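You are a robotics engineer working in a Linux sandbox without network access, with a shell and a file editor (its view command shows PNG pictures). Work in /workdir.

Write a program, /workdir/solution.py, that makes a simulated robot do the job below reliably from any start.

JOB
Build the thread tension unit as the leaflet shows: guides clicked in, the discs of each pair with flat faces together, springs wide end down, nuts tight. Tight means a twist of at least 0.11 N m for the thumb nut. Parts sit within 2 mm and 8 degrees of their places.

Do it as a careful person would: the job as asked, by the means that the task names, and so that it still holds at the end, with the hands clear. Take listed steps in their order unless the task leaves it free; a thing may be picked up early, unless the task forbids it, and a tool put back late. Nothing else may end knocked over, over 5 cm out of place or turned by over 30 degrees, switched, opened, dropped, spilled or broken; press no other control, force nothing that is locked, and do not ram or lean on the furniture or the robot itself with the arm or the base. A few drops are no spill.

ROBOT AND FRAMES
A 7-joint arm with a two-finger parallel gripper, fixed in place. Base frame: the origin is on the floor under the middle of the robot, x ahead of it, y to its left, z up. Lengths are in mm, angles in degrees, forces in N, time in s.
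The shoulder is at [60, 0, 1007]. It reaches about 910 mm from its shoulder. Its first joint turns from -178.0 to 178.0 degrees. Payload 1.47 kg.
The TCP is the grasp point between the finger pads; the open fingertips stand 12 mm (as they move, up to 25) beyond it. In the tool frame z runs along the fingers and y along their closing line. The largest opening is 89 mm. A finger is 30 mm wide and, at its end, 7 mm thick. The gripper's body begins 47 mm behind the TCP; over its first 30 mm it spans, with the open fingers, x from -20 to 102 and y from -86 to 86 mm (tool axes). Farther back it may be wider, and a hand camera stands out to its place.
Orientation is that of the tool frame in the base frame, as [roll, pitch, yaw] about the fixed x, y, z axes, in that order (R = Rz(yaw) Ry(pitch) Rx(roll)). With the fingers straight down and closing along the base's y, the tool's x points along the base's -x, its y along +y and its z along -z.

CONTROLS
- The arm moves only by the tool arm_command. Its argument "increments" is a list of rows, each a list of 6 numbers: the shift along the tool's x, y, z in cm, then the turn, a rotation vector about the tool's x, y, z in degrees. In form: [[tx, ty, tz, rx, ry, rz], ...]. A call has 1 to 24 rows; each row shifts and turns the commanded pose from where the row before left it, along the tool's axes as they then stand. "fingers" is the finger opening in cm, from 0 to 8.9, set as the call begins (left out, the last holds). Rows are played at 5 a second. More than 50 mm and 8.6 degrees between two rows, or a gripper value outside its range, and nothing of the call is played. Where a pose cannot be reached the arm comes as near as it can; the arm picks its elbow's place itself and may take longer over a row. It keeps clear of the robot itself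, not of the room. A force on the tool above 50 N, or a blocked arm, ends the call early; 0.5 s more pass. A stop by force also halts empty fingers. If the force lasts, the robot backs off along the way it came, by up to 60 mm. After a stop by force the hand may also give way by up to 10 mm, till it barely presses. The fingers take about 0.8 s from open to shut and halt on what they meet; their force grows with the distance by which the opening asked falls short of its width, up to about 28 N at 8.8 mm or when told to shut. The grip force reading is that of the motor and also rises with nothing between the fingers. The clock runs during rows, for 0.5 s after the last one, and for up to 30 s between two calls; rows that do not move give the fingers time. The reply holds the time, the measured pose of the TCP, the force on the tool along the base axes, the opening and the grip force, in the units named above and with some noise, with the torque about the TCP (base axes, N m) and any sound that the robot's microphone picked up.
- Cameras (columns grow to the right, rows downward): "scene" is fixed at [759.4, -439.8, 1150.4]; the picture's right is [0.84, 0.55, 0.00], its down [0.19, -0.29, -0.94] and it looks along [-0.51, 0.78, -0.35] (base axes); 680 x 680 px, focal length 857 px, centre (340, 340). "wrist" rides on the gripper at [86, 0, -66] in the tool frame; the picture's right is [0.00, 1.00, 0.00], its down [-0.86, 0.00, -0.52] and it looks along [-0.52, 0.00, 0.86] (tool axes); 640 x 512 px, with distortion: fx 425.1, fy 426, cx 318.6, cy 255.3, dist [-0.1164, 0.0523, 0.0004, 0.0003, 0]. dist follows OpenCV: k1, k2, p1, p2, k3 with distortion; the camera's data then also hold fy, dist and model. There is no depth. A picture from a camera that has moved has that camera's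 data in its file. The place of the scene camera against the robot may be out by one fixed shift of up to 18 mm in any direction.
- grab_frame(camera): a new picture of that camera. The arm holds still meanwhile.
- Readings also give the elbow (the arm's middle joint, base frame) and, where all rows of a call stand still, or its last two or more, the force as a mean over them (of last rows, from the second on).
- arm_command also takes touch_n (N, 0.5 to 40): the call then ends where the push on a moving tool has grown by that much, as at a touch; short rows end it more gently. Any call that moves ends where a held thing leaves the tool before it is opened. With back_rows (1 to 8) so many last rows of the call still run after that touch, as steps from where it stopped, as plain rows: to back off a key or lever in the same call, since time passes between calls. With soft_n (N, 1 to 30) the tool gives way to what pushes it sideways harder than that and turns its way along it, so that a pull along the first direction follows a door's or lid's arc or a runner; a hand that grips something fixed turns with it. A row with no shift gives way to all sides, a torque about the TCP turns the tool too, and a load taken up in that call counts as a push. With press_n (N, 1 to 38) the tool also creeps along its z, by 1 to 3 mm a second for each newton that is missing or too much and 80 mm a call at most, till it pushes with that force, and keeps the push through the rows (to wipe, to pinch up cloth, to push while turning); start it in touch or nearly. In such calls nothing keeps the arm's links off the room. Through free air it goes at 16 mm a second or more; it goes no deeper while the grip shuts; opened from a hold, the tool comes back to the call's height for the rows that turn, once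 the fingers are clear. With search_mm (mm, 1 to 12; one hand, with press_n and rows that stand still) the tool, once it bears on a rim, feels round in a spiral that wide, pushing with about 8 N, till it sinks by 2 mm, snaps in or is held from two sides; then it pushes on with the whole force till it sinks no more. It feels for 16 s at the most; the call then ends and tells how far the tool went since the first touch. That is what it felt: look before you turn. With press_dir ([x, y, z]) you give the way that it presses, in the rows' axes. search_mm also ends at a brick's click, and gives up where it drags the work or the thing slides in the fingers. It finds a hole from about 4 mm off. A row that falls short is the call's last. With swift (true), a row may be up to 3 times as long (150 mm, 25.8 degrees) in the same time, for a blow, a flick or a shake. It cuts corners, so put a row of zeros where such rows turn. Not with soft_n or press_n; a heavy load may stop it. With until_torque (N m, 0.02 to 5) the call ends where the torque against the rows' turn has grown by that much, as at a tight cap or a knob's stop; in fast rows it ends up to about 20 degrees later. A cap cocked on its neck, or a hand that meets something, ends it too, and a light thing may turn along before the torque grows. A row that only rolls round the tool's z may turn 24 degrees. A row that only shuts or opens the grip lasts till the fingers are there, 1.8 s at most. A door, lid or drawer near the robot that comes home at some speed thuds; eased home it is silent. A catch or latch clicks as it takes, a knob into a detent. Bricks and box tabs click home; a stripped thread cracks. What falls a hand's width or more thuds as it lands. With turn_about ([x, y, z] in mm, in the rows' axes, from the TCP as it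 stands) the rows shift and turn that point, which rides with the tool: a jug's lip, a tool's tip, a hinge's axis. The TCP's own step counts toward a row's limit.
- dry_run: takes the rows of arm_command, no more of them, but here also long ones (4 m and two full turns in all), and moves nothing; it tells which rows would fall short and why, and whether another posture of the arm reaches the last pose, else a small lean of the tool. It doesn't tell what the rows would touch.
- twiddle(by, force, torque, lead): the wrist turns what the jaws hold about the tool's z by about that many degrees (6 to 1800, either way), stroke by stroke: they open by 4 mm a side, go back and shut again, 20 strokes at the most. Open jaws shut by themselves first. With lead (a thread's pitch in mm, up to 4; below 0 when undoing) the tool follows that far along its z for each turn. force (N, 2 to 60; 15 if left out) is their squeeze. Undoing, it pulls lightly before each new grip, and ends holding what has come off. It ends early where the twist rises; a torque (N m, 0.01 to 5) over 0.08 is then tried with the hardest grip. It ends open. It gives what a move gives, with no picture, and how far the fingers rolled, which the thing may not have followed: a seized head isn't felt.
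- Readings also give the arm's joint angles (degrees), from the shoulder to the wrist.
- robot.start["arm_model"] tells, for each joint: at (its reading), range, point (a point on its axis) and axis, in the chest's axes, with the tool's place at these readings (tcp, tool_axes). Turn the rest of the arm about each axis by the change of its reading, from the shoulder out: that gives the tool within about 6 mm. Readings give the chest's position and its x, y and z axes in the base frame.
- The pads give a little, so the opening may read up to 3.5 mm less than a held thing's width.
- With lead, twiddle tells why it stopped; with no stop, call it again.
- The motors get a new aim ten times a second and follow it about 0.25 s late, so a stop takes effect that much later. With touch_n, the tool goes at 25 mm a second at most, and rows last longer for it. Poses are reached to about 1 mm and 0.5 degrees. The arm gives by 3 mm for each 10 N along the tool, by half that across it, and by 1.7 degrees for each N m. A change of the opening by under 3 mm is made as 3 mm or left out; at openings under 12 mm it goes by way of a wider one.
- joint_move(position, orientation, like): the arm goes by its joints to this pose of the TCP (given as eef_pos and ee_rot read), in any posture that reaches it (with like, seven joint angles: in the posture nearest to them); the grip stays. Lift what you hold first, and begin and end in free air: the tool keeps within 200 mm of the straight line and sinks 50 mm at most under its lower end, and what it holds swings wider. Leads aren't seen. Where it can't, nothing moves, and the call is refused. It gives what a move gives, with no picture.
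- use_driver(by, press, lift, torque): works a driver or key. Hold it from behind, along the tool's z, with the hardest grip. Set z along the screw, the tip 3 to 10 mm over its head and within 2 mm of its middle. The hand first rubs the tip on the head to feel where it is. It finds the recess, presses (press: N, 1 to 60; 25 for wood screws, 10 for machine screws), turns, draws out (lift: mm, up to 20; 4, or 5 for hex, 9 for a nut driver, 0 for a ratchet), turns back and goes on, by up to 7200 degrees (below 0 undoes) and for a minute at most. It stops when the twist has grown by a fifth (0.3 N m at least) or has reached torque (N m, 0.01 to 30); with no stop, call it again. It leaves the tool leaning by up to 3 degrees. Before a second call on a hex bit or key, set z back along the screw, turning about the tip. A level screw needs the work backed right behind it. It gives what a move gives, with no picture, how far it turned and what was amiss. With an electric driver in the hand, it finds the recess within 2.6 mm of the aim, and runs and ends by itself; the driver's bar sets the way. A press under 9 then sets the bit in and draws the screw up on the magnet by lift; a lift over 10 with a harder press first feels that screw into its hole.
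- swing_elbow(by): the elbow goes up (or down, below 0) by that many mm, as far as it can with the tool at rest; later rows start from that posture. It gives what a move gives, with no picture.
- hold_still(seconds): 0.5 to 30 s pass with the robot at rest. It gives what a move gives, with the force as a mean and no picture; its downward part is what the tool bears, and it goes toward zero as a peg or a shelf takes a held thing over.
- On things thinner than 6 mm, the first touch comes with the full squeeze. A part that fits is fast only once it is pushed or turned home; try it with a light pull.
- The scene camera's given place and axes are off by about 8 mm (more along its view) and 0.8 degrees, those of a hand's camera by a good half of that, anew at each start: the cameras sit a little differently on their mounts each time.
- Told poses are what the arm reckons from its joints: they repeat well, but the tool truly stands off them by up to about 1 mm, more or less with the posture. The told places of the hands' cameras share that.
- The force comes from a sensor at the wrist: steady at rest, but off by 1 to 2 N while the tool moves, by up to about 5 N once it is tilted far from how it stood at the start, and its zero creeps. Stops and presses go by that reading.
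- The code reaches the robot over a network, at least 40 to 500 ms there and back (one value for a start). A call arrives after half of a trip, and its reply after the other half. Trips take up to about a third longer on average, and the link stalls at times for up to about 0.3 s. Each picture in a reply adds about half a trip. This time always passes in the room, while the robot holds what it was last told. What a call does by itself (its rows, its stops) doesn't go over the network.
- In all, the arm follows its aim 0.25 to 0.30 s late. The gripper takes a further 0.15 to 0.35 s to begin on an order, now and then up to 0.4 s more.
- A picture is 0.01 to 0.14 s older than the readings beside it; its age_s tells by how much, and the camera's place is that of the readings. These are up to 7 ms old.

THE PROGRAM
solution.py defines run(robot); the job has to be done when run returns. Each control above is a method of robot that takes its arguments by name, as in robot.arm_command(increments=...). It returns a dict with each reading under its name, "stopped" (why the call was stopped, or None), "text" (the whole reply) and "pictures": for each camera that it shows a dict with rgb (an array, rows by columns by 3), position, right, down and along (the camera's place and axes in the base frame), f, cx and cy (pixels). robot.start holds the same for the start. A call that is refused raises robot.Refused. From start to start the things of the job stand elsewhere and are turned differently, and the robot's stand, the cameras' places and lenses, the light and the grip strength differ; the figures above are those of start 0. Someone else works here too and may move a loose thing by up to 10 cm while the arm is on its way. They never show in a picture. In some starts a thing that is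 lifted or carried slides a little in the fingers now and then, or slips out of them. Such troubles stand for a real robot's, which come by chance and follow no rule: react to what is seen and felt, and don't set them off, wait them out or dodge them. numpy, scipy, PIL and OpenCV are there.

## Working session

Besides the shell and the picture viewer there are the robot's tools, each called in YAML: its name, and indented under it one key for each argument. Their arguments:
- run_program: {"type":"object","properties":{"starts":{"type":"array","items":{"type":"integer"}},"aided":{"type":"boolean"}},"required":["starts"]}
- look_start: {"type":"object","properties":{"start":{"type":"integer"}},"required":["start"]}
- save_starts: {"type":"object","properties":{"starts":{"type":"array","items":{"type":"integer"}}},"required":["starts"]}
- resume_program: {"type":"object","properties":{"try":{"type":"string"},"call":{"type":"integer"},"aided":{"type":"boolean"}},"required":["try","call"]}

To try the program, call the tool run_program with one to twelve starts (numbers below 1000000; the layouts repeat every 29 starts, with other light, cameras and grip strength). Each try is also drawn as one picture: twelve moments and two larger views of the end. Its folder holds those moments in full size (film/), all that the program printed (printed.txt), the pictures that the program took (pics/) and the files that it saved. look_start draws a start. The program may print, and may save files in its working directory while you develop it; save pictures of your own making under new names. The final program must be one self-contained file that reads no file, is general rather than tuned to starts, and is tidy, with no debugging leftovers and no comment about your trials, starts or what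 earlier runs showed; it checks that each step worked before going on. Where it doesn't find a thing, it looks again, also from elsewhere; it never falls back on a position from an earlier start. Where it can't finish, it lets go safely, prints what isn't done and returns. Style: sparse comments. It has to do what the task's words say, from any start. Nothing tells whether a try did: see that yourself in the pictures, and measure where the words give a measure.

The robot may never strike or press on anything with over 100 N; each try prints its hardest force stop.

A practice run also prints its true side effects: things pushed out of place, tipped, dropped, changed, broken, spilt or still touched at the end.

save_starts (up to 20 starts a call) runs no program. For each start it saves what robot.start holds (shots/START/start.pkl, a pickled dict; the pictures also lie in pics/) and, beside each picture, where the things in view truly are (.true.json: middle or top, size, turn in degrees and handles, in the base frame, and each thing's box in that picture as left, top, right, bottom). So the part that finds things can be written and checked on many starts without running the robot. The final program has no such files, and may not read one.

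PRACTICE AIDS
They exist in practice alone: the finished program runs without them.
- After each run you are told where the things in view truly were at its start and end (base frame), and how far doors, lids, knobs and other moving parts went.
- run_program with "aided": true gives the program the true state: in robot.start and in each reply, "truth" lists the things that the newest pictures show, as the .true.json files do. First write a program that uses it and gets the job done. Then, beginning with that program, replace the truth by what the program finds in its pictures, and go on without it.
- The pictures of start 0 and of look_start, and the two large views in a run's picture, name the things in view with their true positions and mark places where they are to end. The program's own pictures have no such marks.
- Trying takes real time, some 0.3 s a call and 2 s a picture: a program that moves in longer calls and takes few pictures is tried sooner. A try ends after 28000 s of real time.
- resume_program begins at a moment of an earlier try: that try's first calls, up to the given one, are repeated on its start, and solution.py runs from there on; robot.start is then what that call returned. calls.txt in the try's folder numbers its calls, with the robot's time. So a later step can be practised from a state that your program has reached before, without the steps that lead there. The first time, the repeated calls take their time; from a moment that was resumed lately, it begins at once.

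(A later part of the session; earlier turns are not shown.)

run_program:
  starts: [290,291,292,293,294,295,296,297,302,306,308,309]

```text
start 290: the program ran to its end; ended at 883 s after 406 calls; force stops 0; side effects: none; picture: runs/042_start290/film.png
truly, at the start (base frame, mm): tension block middle [349.0, 209.0, 780.0], turned 39.0 degrees; felt washer middle [153.0, 460.0, 763.0], turned 141.0 degrees; tension disc middle [158.0, 379.0, 760.0], turned 141.0 degrees; tension disc middle [73.0, 449.0, 763.0], turned 141.0 degrees; brass collar middle [196.0, 426.0, 763.0], turned 141.0 degrees; cone spring middle [201.0, 344.0, 768.0], turned 141.0 degrees; stop washer middle [111.0, 495.0, 763.0], turned 141.0 degrees; felt washer middle [526.0, 127.0, 763.0], turned 141.0 degrees; tension disc middle [521.0, 208.0, 760.0], turned 141.0 degrees; tension disc middle [606.0, 138.0, 763.0], turned 141.0 degrees; brass collar middle [483.0, 161.0, 763.0], turned 141.0 degrees; cone spring middle [568.0, 92.0, 768.0], turned 141.0 degrees; stop washer middle [611.0, 57.0, 763.0], turned 141.0 degrees; thumb nut middle [116.0, 414.0, 768.0], turned 141.0 degrees; thread guide middle [283.0, 307.0, 747.0], turned -69.0 degrees; thumb nut middle [564.0, 173.0, 768.0], turned 141.0 degrees
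truly, at the end (base frame, mm): tension block middle [349.0, 209.0, 780.0], turned 39.0 degrees; tension disc middle [371.0, 230.0, 780.0], turned 100.0 degrees; tension disc middle [372.0, 230.0, 785.0], turned 98.0 degrees; brass collar middle [371.0, 230.0, 787.0], turned 114.0 degrees; cone spring middle [371.0, 230.0, 797.0], turned 114.0 degrees; stop washer middle [372.0, 230.0, 806.0], turned 108.0 degrees; tension disc middle [324.0, 191.0, 780.0], turned 159.0 degrees; tension disc middle [323.0, 190.0, 785.0], turned 161.0 degrees; brass collar middle [324.0, 191.0, 787.0], turned 144.0 degrees; cone spring middle [324.0, 191.0, 797.0], turned 146.0 degrees; thumb nut middle [372.0, 230.0, 815.0], turned 95.0 degrees; thread guide middle [400.0, 253.0, 781.0], turned 30.0 degrees; thumb nut middle [324.0, 191.0, 815.0], turned 152.0 degrees; thread guide middle [295.0, 167.0, 781.0], turned -30.0 degrees; peg board middle [566.0, 132.0, 754.0], turned -39.0 degrees; peg board middle [156.0, 420.0, 754.0], turned -39.0 degrees

start 291: the program ran to its end; ended at 1010 s after 436 calls; force stops 0; side effects: none; picture: runs/042_start291/film.png
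truly, at the start (base frame, mm): tension block middle [422.0, 112.0, 780.0], turned -50.0 degrees; felt washer middle [85.0, 587.0, 763.0], turned 166.0 degrees; tension disc middle [123.0, 515.0, 760.0], turned 166.0 degrees; tension disc middle [17.0, 542.0, 763.0], turned 166.0 degrees; brass collar middle [138.0, 574.0, 763.0], turned 166.0 degrees; cone spring middle [177.0, 502.0, 768.0], turned 166.0 degrees; stop washer middle [31.0, 600.0, 763.0], turned 166.0 degrees; felt washer middle [426.0, 234.0, 763.0], turned 138.0 degrees; tension disc middle [425.0, 315.0, 760.0], turned 138.0 degrees; tension disc middle [507.0, 242.0, 763.0], turned 138.0 degrees; brass collar middle [385.0, 270.0, 763.0], turned 138.0 degrees; cone spring middle [467.0, 197.0, 768.0], turned 138.0 degrees; stop washer middle [509.0, 161.0, 763.0], turned 138.0 degrees; thumb nut middle [70.0, 529.0, 768.0], turned 166.0 degrees; thread guide middle [308.0, 473.0, 747.0], turned 134.0 degrees; thumb nut middle [466.0, 278.0, 768.0], turned 138.0 degrees
truly, at the end (base frame, mm): tension block middle [421.0, 112.0, 780.0], turned -50.0 degrees; tension disc middle [403.0, 138.0, 780.0], turned 39.0 degrees; tension disc middle [403.0, 137.0, 785.0], turned 41.0 degrees; brass collar middle [403.0, 138.0, 787.0], turned 134.0 degrees; cone spring middle [404.0, 137.0, 797.0], turned 131.0 degrees; tension disc middle [442.0, 90.0, 780.0], turned 55.0 degrees; tension disc middle [443.0, 90.0, 785.0], turned 86.0 degrees; brass collar middle [443.0, 90.0, 787.0], turned 113.0 degrees; cone spring middle [444.0, 89.0, 797.0], turned 147.0 degrees; thumb nut middle [403.0, 137.0, 815.0], turned 123.0 degrees; thread guide middle [467.0, 61.0, 781.0], turned 13.0 degrees; thumb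 nut middle [443.0, 90.0, 815.0], turned 123.0 degrees; thread guide middle [379.0, 166.0, 781.0], turned 30.0 degrees; peg board middle [467.0, 238.0, 754.0], turned -41.0 degrees; brass type middle [569.0, 57.0, 763.0], turned -45.0 degrees; knurled nut middle [608.0, 96.0, 754.0], turned 135.0 degrees

start 292: the program ran to its end; ended at 1003 s after 468 calls; force stops 0; side effects: none; picture: runs/042_start292/film.png
truly, at the start (base frame, mm): tension block middle [521.0, -41.0, 780.0], turned 88.0 degrees; felt washer middle [568.0, 227.0, 763.0], turned 76.0 degrees; tension disc middle [496.0, 189.0, 760.0], turned 76.0 degrees; tension disc middle [523.0, 295.0, 763.0], turned 76.0 degrees; brass collar middle [554.0, 174.0, 763.0], turned 76.0 degrees; cone spring middle [483.0, 135.0, 768.0], turned 76.0 degrees; stop washer middle [581.0, 280.0, 763.0], turned 76.0 degrees; felt washer middle [374.0, -262.0, 763.0], turned 96.0 degrees; tension disc middle [429.0, -201.0, 760.0], turned 96.0 degrees; tension disc middle [439.0, -311.0, 763.0], turned 96.0 degrees; brass collar middle [369.0, -207.0, 763.0], turned 96.0 degrees; cone spring middle [380.0, -317.0, 768.0], turned 96.0 degrees; stop washer middle [385.0, -371.0, 763.0], turned 96.0 degrees; thumb nut middle [510.0, 242.0, 768.0], turned 76.0 degrees; thread guide middle [398.0, 125.0, 747.0], turned 7.0 degrees; thumb nut middle [434.0, -256.0, 768.0], turned 96.0 degrees
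truly, at the end (base frame, mm): tension block middle [521.0, -41.0, 780.0], turned 88.0 degrees; tension disc middle [518.0, -72.0, 780.0], turned -25.0 degrees; tension disc middle [517.0, -72.0, 785.0], turned -48.0 degrees; brass collar middle [517.0, -72.0, 787.0], turned 61.0 degrees; cone spring middle [517.0, -72.0, 797.0], turned 65.0 degrees; tension disc middle [520.0, -10.0, 780.0], turned -157.0 degrees; tension disc middle [520.0, -10.0, 785.0], turned -168.0 degrees; brass collar middle [521.0, -10.0, 787.0], turned 104.0 degrees; cone spring middle [521.0, -10.0, 797.0], turned 160.0 degrees; thumb nut middle [518.0, -72.0, 815.0], turned 60.0 degrees; thread guide middle [522.0, 27.0, 781.0], turned 89.0 degrees; thumb nut middle [520.0, -10.0, 815.0], turned 101.0 degrees; thread guide middle [516.0, -109.0, 781.0], turned -13.0 degrees; tension unit leaflet middle [726.0, -26.0, 885.0], turned -89.0 degrees; peg board middle [407.0, -286.0, 754.0], turned -84.0 degrees; peg board middle [532.0, 208.0, 754.0], turned -104.0 degrees

start 293: the program ran to its end; ended at 992 s after 453 calls; force stops 0; side effects: none; picture: runs/042_start293/film.png
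truly, at the start (base frame, mm): tension block middle [365.0, 261.0, 780.0], turned 86.0 degrees; felt washer middle [259.0, 503.0, 763.0], turned 136.0 degrees; tension disc middle [258.0, 421.0, 760.0], turned 136.0 degrees; tension disc middle [178.0, 497.0, 763.0], turned 136.0 degrees; brass collar middle [299.0, 465.0, 763.0], turned 136.0 degrees; cone spring middle [298.0, 383.0, 768.0], turned 136.0 degrees; stop washer middle [220.0, 541.0, 763.0], turned 136.0 degrees; felt washer middle [471.0, 68.0, 763.0], turned 149.0 degrees; tension disc middle [456.0, 147.0, 760.0], turned 149.0 degrees; tension disc middle [550.0, 90.0, 763.0], turned 149.0 degrees; brass collar middle [424.0, 96.0, 763.0], turned 149.0 degrees; cone spring middle [518.0, 39.0, 768.0], turned 149.0 degrees; stop washer middle [565.0, 10.0, 763.0], turned 149.0 degrees; thumb nut middle [218.0, 459.0, 768.0], turned 136.0 degrees; thread guide middle [177.0, 412.0, 747.0], turned -101.0 degrees; thumb nut middle [503.0, 119.0, 768.0], turned 149.0 degrees
truly, at the end (base frame, mm): tension block middle [364.0, 261.0, 780.0], turned 86.0 degrees; tension disc middle [364.0, 292.0, 780.0], turned 131.0 degrees; tension disc middle [365.0, 292.0, 785.0], turned 130.0 degrees; cone spring middle [365.0, 294.0, 797.0], turned -179.0 degrees; tension disc middle [360.0, 230.0, 780.0], turned -169.0 degrees; tension disc middle [360.0, 231.0, 785.0], turned -140.0 degrees; brass collar middle [360.0, 231.0, 787.0], turned 112.0 degrees; cone spring middle [360.0, 230.0, 797.0], turned 137.0 degrees; thumb nut middle [365.0, 292.0, 815.0], turned 94.0 degrees; thread guide middle [367.0, 329.0, 781.0], turned -17.0 degrees; thumb nut middle [360.0, 231.0, 815.0], turned 101.0 degrees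; thread guide middle [357.0, 194.0, 781.0], turned -1.0 degrees; tension unit leaflet middle [503.0, 447.0, 885.0], turned -40.0 degrees; peg board middle [510.0, 79.0, 754.0], turned -31.0 degrees; peg board middle [259.0, 462.0, 754.0], turned -44.0 degrees

start 294: the program ran to its end; ended at 949 s after 474 calls; force stops 0; side effects: none; picture: runs/042_start294/film.png
truly, at the start (base frame, mm): tension block middle [506.0, 78.0, 780.0], turned 154.0 degrees; felt washer middle [556.0, 330.0, 763.0], turned 76.0 degrees; tension disc middle [484.0, 291.0, 760.0], turned 76.0 degrees; tension disc middle [510.0, 398.0, 763.0], turned 76.0 degrees; brass collar middle [542.0, 277.0, 763.0], turned 76.0 degrees; cone spring middle [471.0, 238.0, 768.0], turned 76.0 degrees; stop washer middle [569.0, 384.0, 763.0], turned 76.0 degrees; felt washer middle [425.0, -157.0, 763.0], turned 88.0 degrees; tension disc middle [486.0, -104.0, 760.0], turned 88.0 degrees; tension disc middle [483.0, -214.0, 763.0], turned 88.0 degrees; brass collar middle [426.0, -102.0, 763.0], turned 88.0 degrees; cone spring middle [423.0, -212.0, 768.0], turned 88.0 degrees; stop washer middle [422.0, -267.0, 763.0], turned 88.0 degrees; thumb nut middle [497.0, 344.0, 768.0], turned 76.0 degrees; thread guide middle [378.0, 425.0, 747.0], turned -147.0 degrees; thumb nut middle [485.0, -159.0, 768.0], turned 88.0 degrees
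truly, at the end (base frame, mm): tension block middle [506.0, 78.0, 780.0], turned 154.0 degrees; tension disc middle [534.0, 63.0, 780.0], turned 20.0 degrees; tension disc middle [533.0, 63.0, 785.0], turned 26.0 degrees; brass collar middle [533.0, 63.0, 787.0], turned 50.0 degrees; cone spring middle [533.0, 63.0, 797.0], turned 33.0 degrees; stop washer middle [534.0, 63.0, 806.0], turned 28.0 degrees; tension disc middle [477.0, 90.0, 780.0], turned 88.0 degrees; tension disc middle [477.0, 90.0, 785.0], turned 109.0 degrees; brass collar middle [478.0, 90.0, 787.0], turned 64.0 degrees; cone spring middle [478.0, 90.0, 797.0], turned 81.0 degrees; stop washer middle [477.0, 90.0, 806.0], turned 133.0 degrees; thumb nut middle [533.0, 63.0, 815.0], turned -6.0 degrees; thread guide middle [567.0, 47.0, 781.0], turned -76.0 degrees; thumb nut middle [477.0, 90.0, 815.0], turned 88.0 degrees; thread guide middle [444.0, 106.0, 781.0], turned 30.0 degrees; tension unit leaflet middle [716.0, 130.0, 885.0], turned -94.0 degrees

start 295: the program ran to its end; ended at 918 s after 439 calls; force stops 0; side effects: none; picture: runs/042_start295/film.png
truly, at the start (base frame, mm): tension block middle [352.0, 366.0, 780.0], turned -166.0 degrees; felt washer middle [177.0, 535.0, 763.0], turned 122.0 degrees; tension disc middle [155.0, 456.0, 760.0], turned 122.0 degrees; tension disc middle [97.0, 550.0, 763.0], turned 122.0 degrees; brass collar middle [206.0, 488.0, 763.0], turned 122.0 degrees; cone spring middle [183.0, 410.0, 768.0], turned 122.0 degrees; stop washer middle [148.0, 582.0, 763.0], turned 122.0 degrees; felt washer middle [423.0, 201.0, 763.0], turned 135.0 degrees; tension disc middle [428.0, 283.0, 760.0], turned 135.0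 degrees; tension disc middle [505.0, 204.0, 763.0], turned 135.0 degrees; brass collar middle [385.0, 240.0, 763.0], turned 135.0 degrees; cone spring middle [462.0, 162.0, 768.0], turned 135.0 degrees; stop washer middle [500.0, 123.0, 763.0], turned 135.0 degrees; thumb nut middle [126.0, 503.0, 768.0], turned 122.0 degrees; thread guide middle [287.0, 249.0, 747.0], turned 17.0 degrees; thumb nut middle [466.0, 243.0, 768.0], turned 135.0 degrees
truly, at the end (base frame, mm): tension block middle [352.0, 366.0, 780.0], turned -166.0 degrees; tension disc middle [323.0, 357.0, 780.0], turned 59.0 degrees; tension disc middle [322.0, 357.0, 785.0], turned 89.0 degrees; brass collar middle [322.0, 357.0, 787.0], turned 71.0 degrees; cone spring middle [322.0, 357.0, 797.0], turned 81.0 degrees; stop washer middle [322.0, 357.0, 806.0], turned 129.0 degrees; tension disc middle [382.0, 372.0, 780.0], turned 119.0 degrees; tension disc middle [383.0, 371.0, 785.0], turned 151.0 degrees; brass collar middle [382.0, 372.0, 787.0], turned 104.0 degrees; cone spring middle [382.0, 372.0, 797.0], turned 135.0 degrees; stop washer middle [383.0, 371.0, 806.0], turned 174.0 degrees; thumb nut middle [322.0, 357.0, 815.0], turned 36.0 degrees; thread guide middle [286.0, 348.0, 781.0], turned 47.0 degrees; thumb nut middle [382.0, 372.0, 815.0], turned 144.0 degrees; thread guide middle [418.0, 380.0, 781.0], turned 134.0 degrees; tension unit leaflet middle [549.0, 450.0, 885.0], turned -42.0 degrees

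start 296: the program ran to its end; ended at 968 s after 464 calls; force stops 0; side effects: none; picture: runs/042_start296/film.png
truly, at the start (base frame, mm): tension block middle [476.0, 6.0, 780.0], turned -169.0 degrees; felt washer middle [567.0, 278.0, 763.0], turned 89.0 degrees; tension disc middle [505.0, 224.0, 760.0], turned 89.0 degrees; tension disc middle [508.0, 334.0, 763.0], turned 89.0 degrees; brass collar middle [565.0, 223.0, 763.0], turned 89.0 degrees; cone spring middle [504.0, 169.0, 768.0], turned 89.0 degrees; stop washer middle [568.0, 333.0, 763.0], turned 89.0 degrees; felt washer middle [408.0, -214.0, 763.0], turned 83.0 degrees; tension disc middle [474.0, -167.0, 760.0], turned 83.0 degrees; tension disc middle [461.0, -276.0, 763.0], turned 83.0 degrees; brass collar middle [415.0, -159.0, 763.0], turned 83.0 degrees; cone spring middle [401.0, -269.0, 768.0], turned 83.0 degrees; stop washer middle [394.0, -323.0, 763.0], turned 83.0 degrees; thumb nut middle [507.0, 279.0, 768.0], turned 89.0 degrees; thread guide middle [396.0, 236.0, 747.0], turned -92.0 degrees; thumb nut middle [468.0, -221.0, 768.0], turned 83.0 degrees
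truly, at the end (base frame, mm): tension block middle [475.0, 6.0, 780.0], turned -169.0 degrees; tension disc middle [506.0, 10.0, 780.0], turned 56.0 degrees; tension disc middle [506.0, 10.0, 785.0], turned 56.0 degrees; brass collar middle [506.0, 10.0, 787.0], turned 28.0 degrees; cone spring middle [506.0, 9.0, 797.0], turned 87.0 degrees; stop washer middle [506.0, 10.0, 806.0], turned 76.0 degrees; tension disc middle [446.0, -3.0, 780.0], turned 86.0 degrees; tension disc middle [446.0, -2.0, 785.0], turned 115.0 degrees; brass collar middle [445.0, -2.0, 787.0], turned 130.0 degrees; cone spring middle [444.0, -2.0, 797.0], turned 116.0 degrees; stop washer middle [446.0, -2.0, 806.0], turned 128.0 degrees; thumb nut middle [506.0, 10.0, 815.0], turned 63.0 degrees; thread guide middle [543.0, 17.0, 781.0], turned 46.0 degrees; thumb nut middle [445.0, -2.0, 815.0], turned 115.0 degrees; thread guide middle [409.0, -9.0, 781.0], turned -80.0 degrees; tension unit leaflet middle [703.0, 85.0, 885.0], turned -87.0 degrees

start 297: the program ran to its end; ended at 895 s after 448 calls; force stops 0; side effects: none; picture: runs/042_start297/film.png
truly, at the start (base frame, mm): tension block middle [495.0, 251.0, 780.0], turned 43.0 degrees; felt washer middle [213.0, 383.0, 763.0], turned 141.0 degrees; tension disc middle [218.0, 301.0, 760.0], turned 141.0 degrees; tension disc middle [133.0, 370.0, 763.0], turned 141.0 degrees; brass collar middle [256.0, 348.0, 763.0], turned 141.0 degrees; cone spring middle [261.0, 267.0, 768.0], turned 141.0 degrees; stop washer middle [170.0, 417.0, 763.0], turned 141.0 degrees; felt washer middle [594.0, 62.0, 763.0], turned 155.0 degrees; tension disc middle [570.0, 140.0, 760.0], turned 155.0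 degrees; tension disc middle [669.0, 93.0, 763.0], turned 155.0 degrees; brass collar middle [544.0, 86.0, 763.0], turned 155.0 degrees; cone spring middle [644.0, 39.0, 768.0], turned 155.0 degrees; stop washer middle [693.0, 15.0, 763.0], turned 155.0 degrees; thumb nut middle [175.0, 336.0, 768.0], turned 141.0 degrees; thread guide middle [444.0, 323.0, 747.0], turned 97.0 degrees; thumb nut middle [619.0, 117.0, 768.0], turned 155.0 degrees
truly, at the end (base frame, mm): tension block middle [495.0, 251.0, 780.0], turned 43.0 degrees; tension disc middle [471.0, 232.0, 780.0], turned 118.0 degrees; tension disc middle [471.0, 231.0, 785.0], turned 88.0 degrees; brass collar middle [471.0, 232.0, 787.0], turned 139.0 degrees; cone spring middle [471.0, 231.0, 797.0], turned 131.0 degrees; stop washer middle [471.0, 231.0, 806.0], turned 107.0 degrees; tension disc middle [517.0, 273.0, 780.0], turned 178.0 degrees; tension disc middle [517.0, 274.0, 785.0], turned 178.0 degrees; brass collar middle [516.0, 273.0, 787.0], turned -174.0 degrees; cone spring middle [517.0, 272.0, 797.0], turned -160.0 degrees; stop washer middle [517.0, 273.0, 806.0], turned -161.0 degrees; thumb nut middle [471.0, 231.0, 815.0], turned 98.0 degrees; thread guide middle [444.0, 206.0, 781.0], turned -16.0 degrees; thumb nut middle [517.0, 273.0, 815.0], turned -166.0 degrees; thread guide middle [544.0, 298.0, 781.0], turned 45.0 degrees; tension unit leaflet middle [612.0, 389.0, 885.0], turned -43.0 degrees

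start 302: the program ran to its end; ended at 1079 s after 452 calls; force stops 0; side effects: none; picture: runs/042_start302/film.png
truly, at the start (base frame, mm): tension block middle [386.0, 392.0, 780.0], turned -53.0 degrees; felt washer middle [152.0, 571.0, 763.0], turned 124.0 degrees; tension disc middle [133.0, 492.0, 760.0], turned 124.0 degrees; tension disc middle [72.0, 583.0, 763.0], turned 124.0 degrees; brass collar middle [183.0, 525.0, 763.0], turned 124.0 degrees; cone spring middle [164.0, 446.0, 768.0], turned 124.0 degrees; stop washer middle [122.0, 617.0, 763.0], turned 124.0 degrees; felt washer middle [444.0, 158.0, 763.0], turned 142.0 degrees; tension disc middle [437.0, 239.0, 760.0], turned 142.0 degrees; tension disc middle [524.0, 171.0, 763.0], turned 142.0 degrees; brass collar middle [400.0, 191.0, 763.0], turned 142.0 degrees; cone spring middle [487.0, 124.0, 768.0], turned 142.0 degrees; stop washer middle [531.0, 90.0, 763.0], turned 142.0 degrees; thumb nut middle [103.0, 537.0, 768.0], turned 124.0 degrees; thread guide middle [236.0, 679.0, 747.0], turned -66.0 degrees; thumb nut middle [481.0, 205.0, 768.0], turned 142.0 degrees
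truly, at the end (base frame, mm): tension block middle [386.0, 392.0, 780.0], turned -53.0 degrees; tension disc middle [370.0, 418.0, 780.0], turned 142.0 degrees; tension disc middle [370.0, 418.0, 785.0], turned 172.0 degrees; brass collar middle [369.0, 418.0, 787.0], turned 104.0 degrees; cone spring middle [369.0, 418.0, 797.0], turned 107.0 degrees; stop washer middle [369.0, 418.0, 806.0], turned 59.0 degrees; tension disc middle [407.0, 368.0, 780.0], turned -129.0 degrees; tension disc middle [407.0, 368.0, 785.0], turned -130.0 degrees; brass collar middle [407.0, 368.0, 787.0], turned 145.0 degrees; cone spring middle [406.0, 368.0, 797.0], turned 147.0 degrees; stop washer middle [406.0, 368.0, 806.0], turned 151.0 degrees; thumb nut middle [369.0, 418.0, 815.0], turned 63.0 degrees; thread guide middle [429.0, 339.0, 781.0], turned 0.0 degrees; thumb nut middle [407.0, 368.0, 815.0], turned 147.0 degrees; thread guide middle [347.0, 447.0, 781.0], turned 60.0 degrees; tension unit leaflet middle [466.0, 550.0, 885.0], turned -49.0 degrees

start 306: the program ran to its end; ended at 882 s after 406 calls; force stops 0; side effects: none; picture: runs/042_start306/film.png
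truly, at the start (base frame, mm): tension block middle [436.0, 414.0, 780.0], turned -98.0 degrees; felt washer middle [214.0, 627.0, 763.0], turned 126.0 degrees; tension disc middle [198.0, 548.0, 760.0], turned 126.0 degrees; tension disc middle [133.0, 637.0, 763.0], turned 126.0 degrees; brass collar middle [246.0, 583.0, 763.0], turned 126.0 degrees; cone spring middle [230.0, 503.0, 768.0], turned 126.0 degrees; stop washer middle [182.0, 672.0, 763.0], turned 126.0 degrees; felt washer middle [541.0, 242.0, 763.0], turned 132.0 degrees; tension disc middle [549.0, 323.0, 760.0], turned 132.0 degrees; tension disc middle [623.0, 241.0, 763.0], turned 132.0 degrees; brass collar middle [504.0, 283.0, 763.0], turned 132.0 degrees; cone spring middle [578.0, 201.0, 768.0], turned 132.0 degrees; stop washer middle [615.0, 160.0, 763.0], turned 132.0 degrees; thumb nut middle [165.0, 592.0, 768.0], turned 126.0 degrees; thread guide middle [267.0, 735.0, 747.0], turned 62.0 degrees; thumb nut middle [586.0, 282.0, 768.0], turned 132.0 degrees
truly, at the end (base frame, mm): tension block middle [436.0, 414.0, 780.0], turned -98.0 degrees; tension disc middle [434.0, 383.0, 780.0], turned 112.0 degrees; tension disc middle [433.0, 383.0, 785.0], turned 127.0 degrees; brass collar middle [433.0, 383.0, 787.0], turned 142.0 degrees; cone spring middle [434.0, 382.0, 797.0], turned 156.0 degrees; stop washer middle [434.0, 383.0, 806.0], turned 101.0 degrees; tension disc middle [442.0, 444.0, 780.0], turned 157.0 degrees; tension disc middle [442.0, 444.0, 785.0], turned -171.0 degrees; brass collar middle [443.0, 444.0, 787.0], turned 172.0 degrees; cone spring middle [443.0, 444.0, 797.0], turned -166.0 degrees; stop washer middle [443.0, 444.0, 806.0], turned 167.0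 degrees; thumb nut middle [434.0, 383.0, 815.0], turned 138.0 degrees; thread guide middle [429.0, 346.0, 781.0], turned 16.0 degrees; thumb nut middle [442.0, 444.0, 815.0], turned 166.0 degrees; thread guide middle [447.0, 481.0, 781.0], turned -16.0 degrees; tension unit leaflet middle [571.0, 565.0, 885.0], turned -38.0 degrees

start 308: the program ran to its end; ended at 1020 s after 463 calls; force stops 0; side effects: none; picture: runs/042_start308/film.png
truly, at the start (base frame, mm): tension block middle [375.0, 300.0, 780.0], turned -123.0 degrees; felt washer middle [229.0, 467.0, 763.0], turned 133.0 degrees; tension disc middle [223.0, 386.0, 760.0], turned 133.0 degrees; tension disc middle [148.0, 467.0, 763.0], turned 133.0 degrees; brass collar middle [267.0, 427.0, 763.0], turned 133.0 degrees; cone spring middle [260.0, 346.0, 768.0], turned 133.0 degrees; stop washer middle [191.0, 508.0, 763.0], turned 133.0 degrees; felt washer middle [451.0, 97.0, 763.0], turned 137.0 degrees; tension disc middle [451.0, 179.0, 760.0], turned 137.0 degrees; tension disc middle [532.0, 104.0, 763.0], turned 137.0 degrees; brass collar middle [410.0, 135.0, 763.0], turned 137.0 degrees; cone spring middle [491.0, 60.0, 768.0], turned 137.0 degrees; stop washer middle [532.0, 23.0, 763.0], turned 137.0 degrees; thumb nut middle [185.0, 426.0, 768.0], turned 133.0 degrees; thread guide middle [330.0, 487.0, 747.0], turned -102.0 degrees; thumb nut middle [491.0, 142.0, 768.0], turned 137.0 degrees
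truly, at the end (base frame, mm): tension block middle [375.0, 300.0, 780.0], turned -123.0 degrees; tension disc middle [394.0, 325.0, 780.0], turned 102.0 degrees; tension disc middle [394.0, 324.0, 785.0], turned 103.0 degrees; brass collar middle [394.0, 325.0, 787.0], turned 133.0 degrees; cone spring middle [393.0, 325.0, 797.0], turned 131.0 degrees; stop washer middle [394.0, 324.0, 806.0], turned 122.0 degrees; tension disc middle [360.0, 273.0, 780.0], turned 163.0 degrees; tension disc middle [360.0, 273.0, 785.0], turned 163.0 degrees; brass collar middle [360.0, 273.0, 787.0], turned 176.0 degrees; cone spring middle [360.0, 273.0, 797.0], turned 161.0 degrees; stop washer middle [360.0, 273.0, 806.0], turned 157.0 degrees; thumb nut middle [394.0, 325.0, 815.0], turned 115.0 degrees; thread guide middle [414.0, 356.0, 781.0], turned 89.0 degrees; thumb nut middle [360.0, 273.0, 815.0], turned 166.0 degrees; thread guide middle [340.0, 242.0, 781.0], turned -31.0 degrees; tension unit leaflet middle [510.0, 490.0, 885.0], turned -44.0 degrees

start 309: the program ran to its end; ended at 917 s after 452 calls; force stops 0; side effects: none; picture: runs/042_start309/film.png
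truly, at the start (base frame, mm): tension block middle [282.0, 346.0, 780.0], turned -97.0 degrees; felt washer middle [129.0, 571.0, 763.0], turned 139.0 degrees; tension disc middle [131.0, 490.0, 760.0], turned 139.0 degrees; tension disc middle [48.0, 561.0, 763.0], turned 139.0 degrees; brass collar middle [170.0, 535.0, 763.0], turned 139.0 degrees; cone spring middle [173.0, 454.0, 768.0], turned 139.0 degrees; stop washer middle [87.0, 607.0, 763.0], turned 139.0 degrees; felt washer middle [401.0, 130.0, 763.0], turned 127.0 degrees; tension disc middle [416.0, 210.0, 760.0], turned 127.0 degrees; tension disc middle [482.0, 122.0, 763.0], turned 127.0 degrees; brass collar middle [368.0, 174.0, 763.0], turned 127.0 degrees; cone spring middle [434.0, 86.0, 768.0], turned 127.0 degrees; stop washer middle [467.0, 42.0, 763.0], turned 127.0 degrees; thumb nut middle [89.0, 525.0, 768.0], turned 139.0 degrees; thread guide middle [394.0, 417.0, 747.0], turned 13.0 degrees; thumb nut middle [449.0, 166.0, 768.0], turned 127.0 degrees
truly, at the end (base frame, mm): tension block middle [282.0, 346.0, 780.0], turned -97.0 degrees; tension disc middle [287.0, 377.0, 780.0], turned 128.0 degrees; tension disc middle [287.0, 376.0, 785.0], turned 126.0 degrees; brass collar middle [287.0, 377.0, 787.0], turned 143.0 degrees; cone spring middle [288.0, 376.0, 797.0], turned 152.0 degrees; tension disc middle [280.0, 315.0, 780.0], turned 158.0 degrees; tension disc middle [280.0, 316.0, 785.0], turned 173.0 degrees; brass collar middle [280.0, 315.0, 787.0], turned 171.0 degrees; cone spring middle [280.0, 315.0, 797.0], turned -168.0 degrees; stop washer middle [280.0, 315.0, 806.0], turned 166.0 degrees; thumb nut middle [287.0, 377.0, 815.0], turned 154.0 degrees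; thread guide middle [292.0, 413.0, 781.0], turned 75.0 degrees; thumb nut middle [280.0, 315.0, 815.0], turned 169.0 degrees; thread guide middle [275.0, 278.0, 781.0], turned 1.0 degrees; tension unit leaflet middle [412.0, 557.0, 885.0], turned -49.0 degrees; peg board middle [130.0, 530.0, 754.0], turned -41.0 degrees
```

```bash
cd /workdir && python dev/an.py 042 | grep -v "fit recognise\|NOTE lay_out\|no clear way" | head -80
```

```text
##### 042_start290
##### 042_start291
  guide 1 43 | pic14 REFUSED joint_move it found no way there; nothing moved
##### 042_start292
  guide 1 43 | pic16 REFUSED joint_move it found no way there; nothing moved
##### 042_start293
  guide 1 43 | pic16 REFUSED joint_move it found no way there; nothing moved
##### 042_start294
  felt washer 1 154 | pic23 REFUSED joint_move it found no way there; nothing moved
##### 042_start295
  guide 1 43 | pic14 fit take_loose [281.8 246.52 197.01 0.] 0.25 142
  guide 1 43 | pic14 TROUBLE take_loose the guide is no longer where it was
  guide 1 43 | pic18 fit measure [0.81 5.47] 0.53 94
##### 042_start296
  guide 1 43 | pic17 probes 4
##### 042_start297
##### 042_start302
##### 042_start306
##### 042_start308
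  felt washer 1 149 | pic23 REFUSED joint_move it found no way there; nothing moved
##### 042_start309
  guide -1 93 | pic21 REFUSED joint_move it found no way there; nothing moved
```

```bash
cd /workdir && cat dev/mk.sh && sh dev/mk.sh && python dev/lint.py; wc solution.py
```

```text
cd /workdir; cat dev/p[0-9]_*.py "$@" > solution.py; python -m pyflakes solution.py 2>/dev/null | head; python -c "import ast;ast.parse(open('solution.py').read())"
unused globals []
unused methods/attrs []
unknown attrs ['LENGTH', 'NAME', 'TOP', 'WIDTH']
long lines []
 1713 10036 80871 solution.py
```

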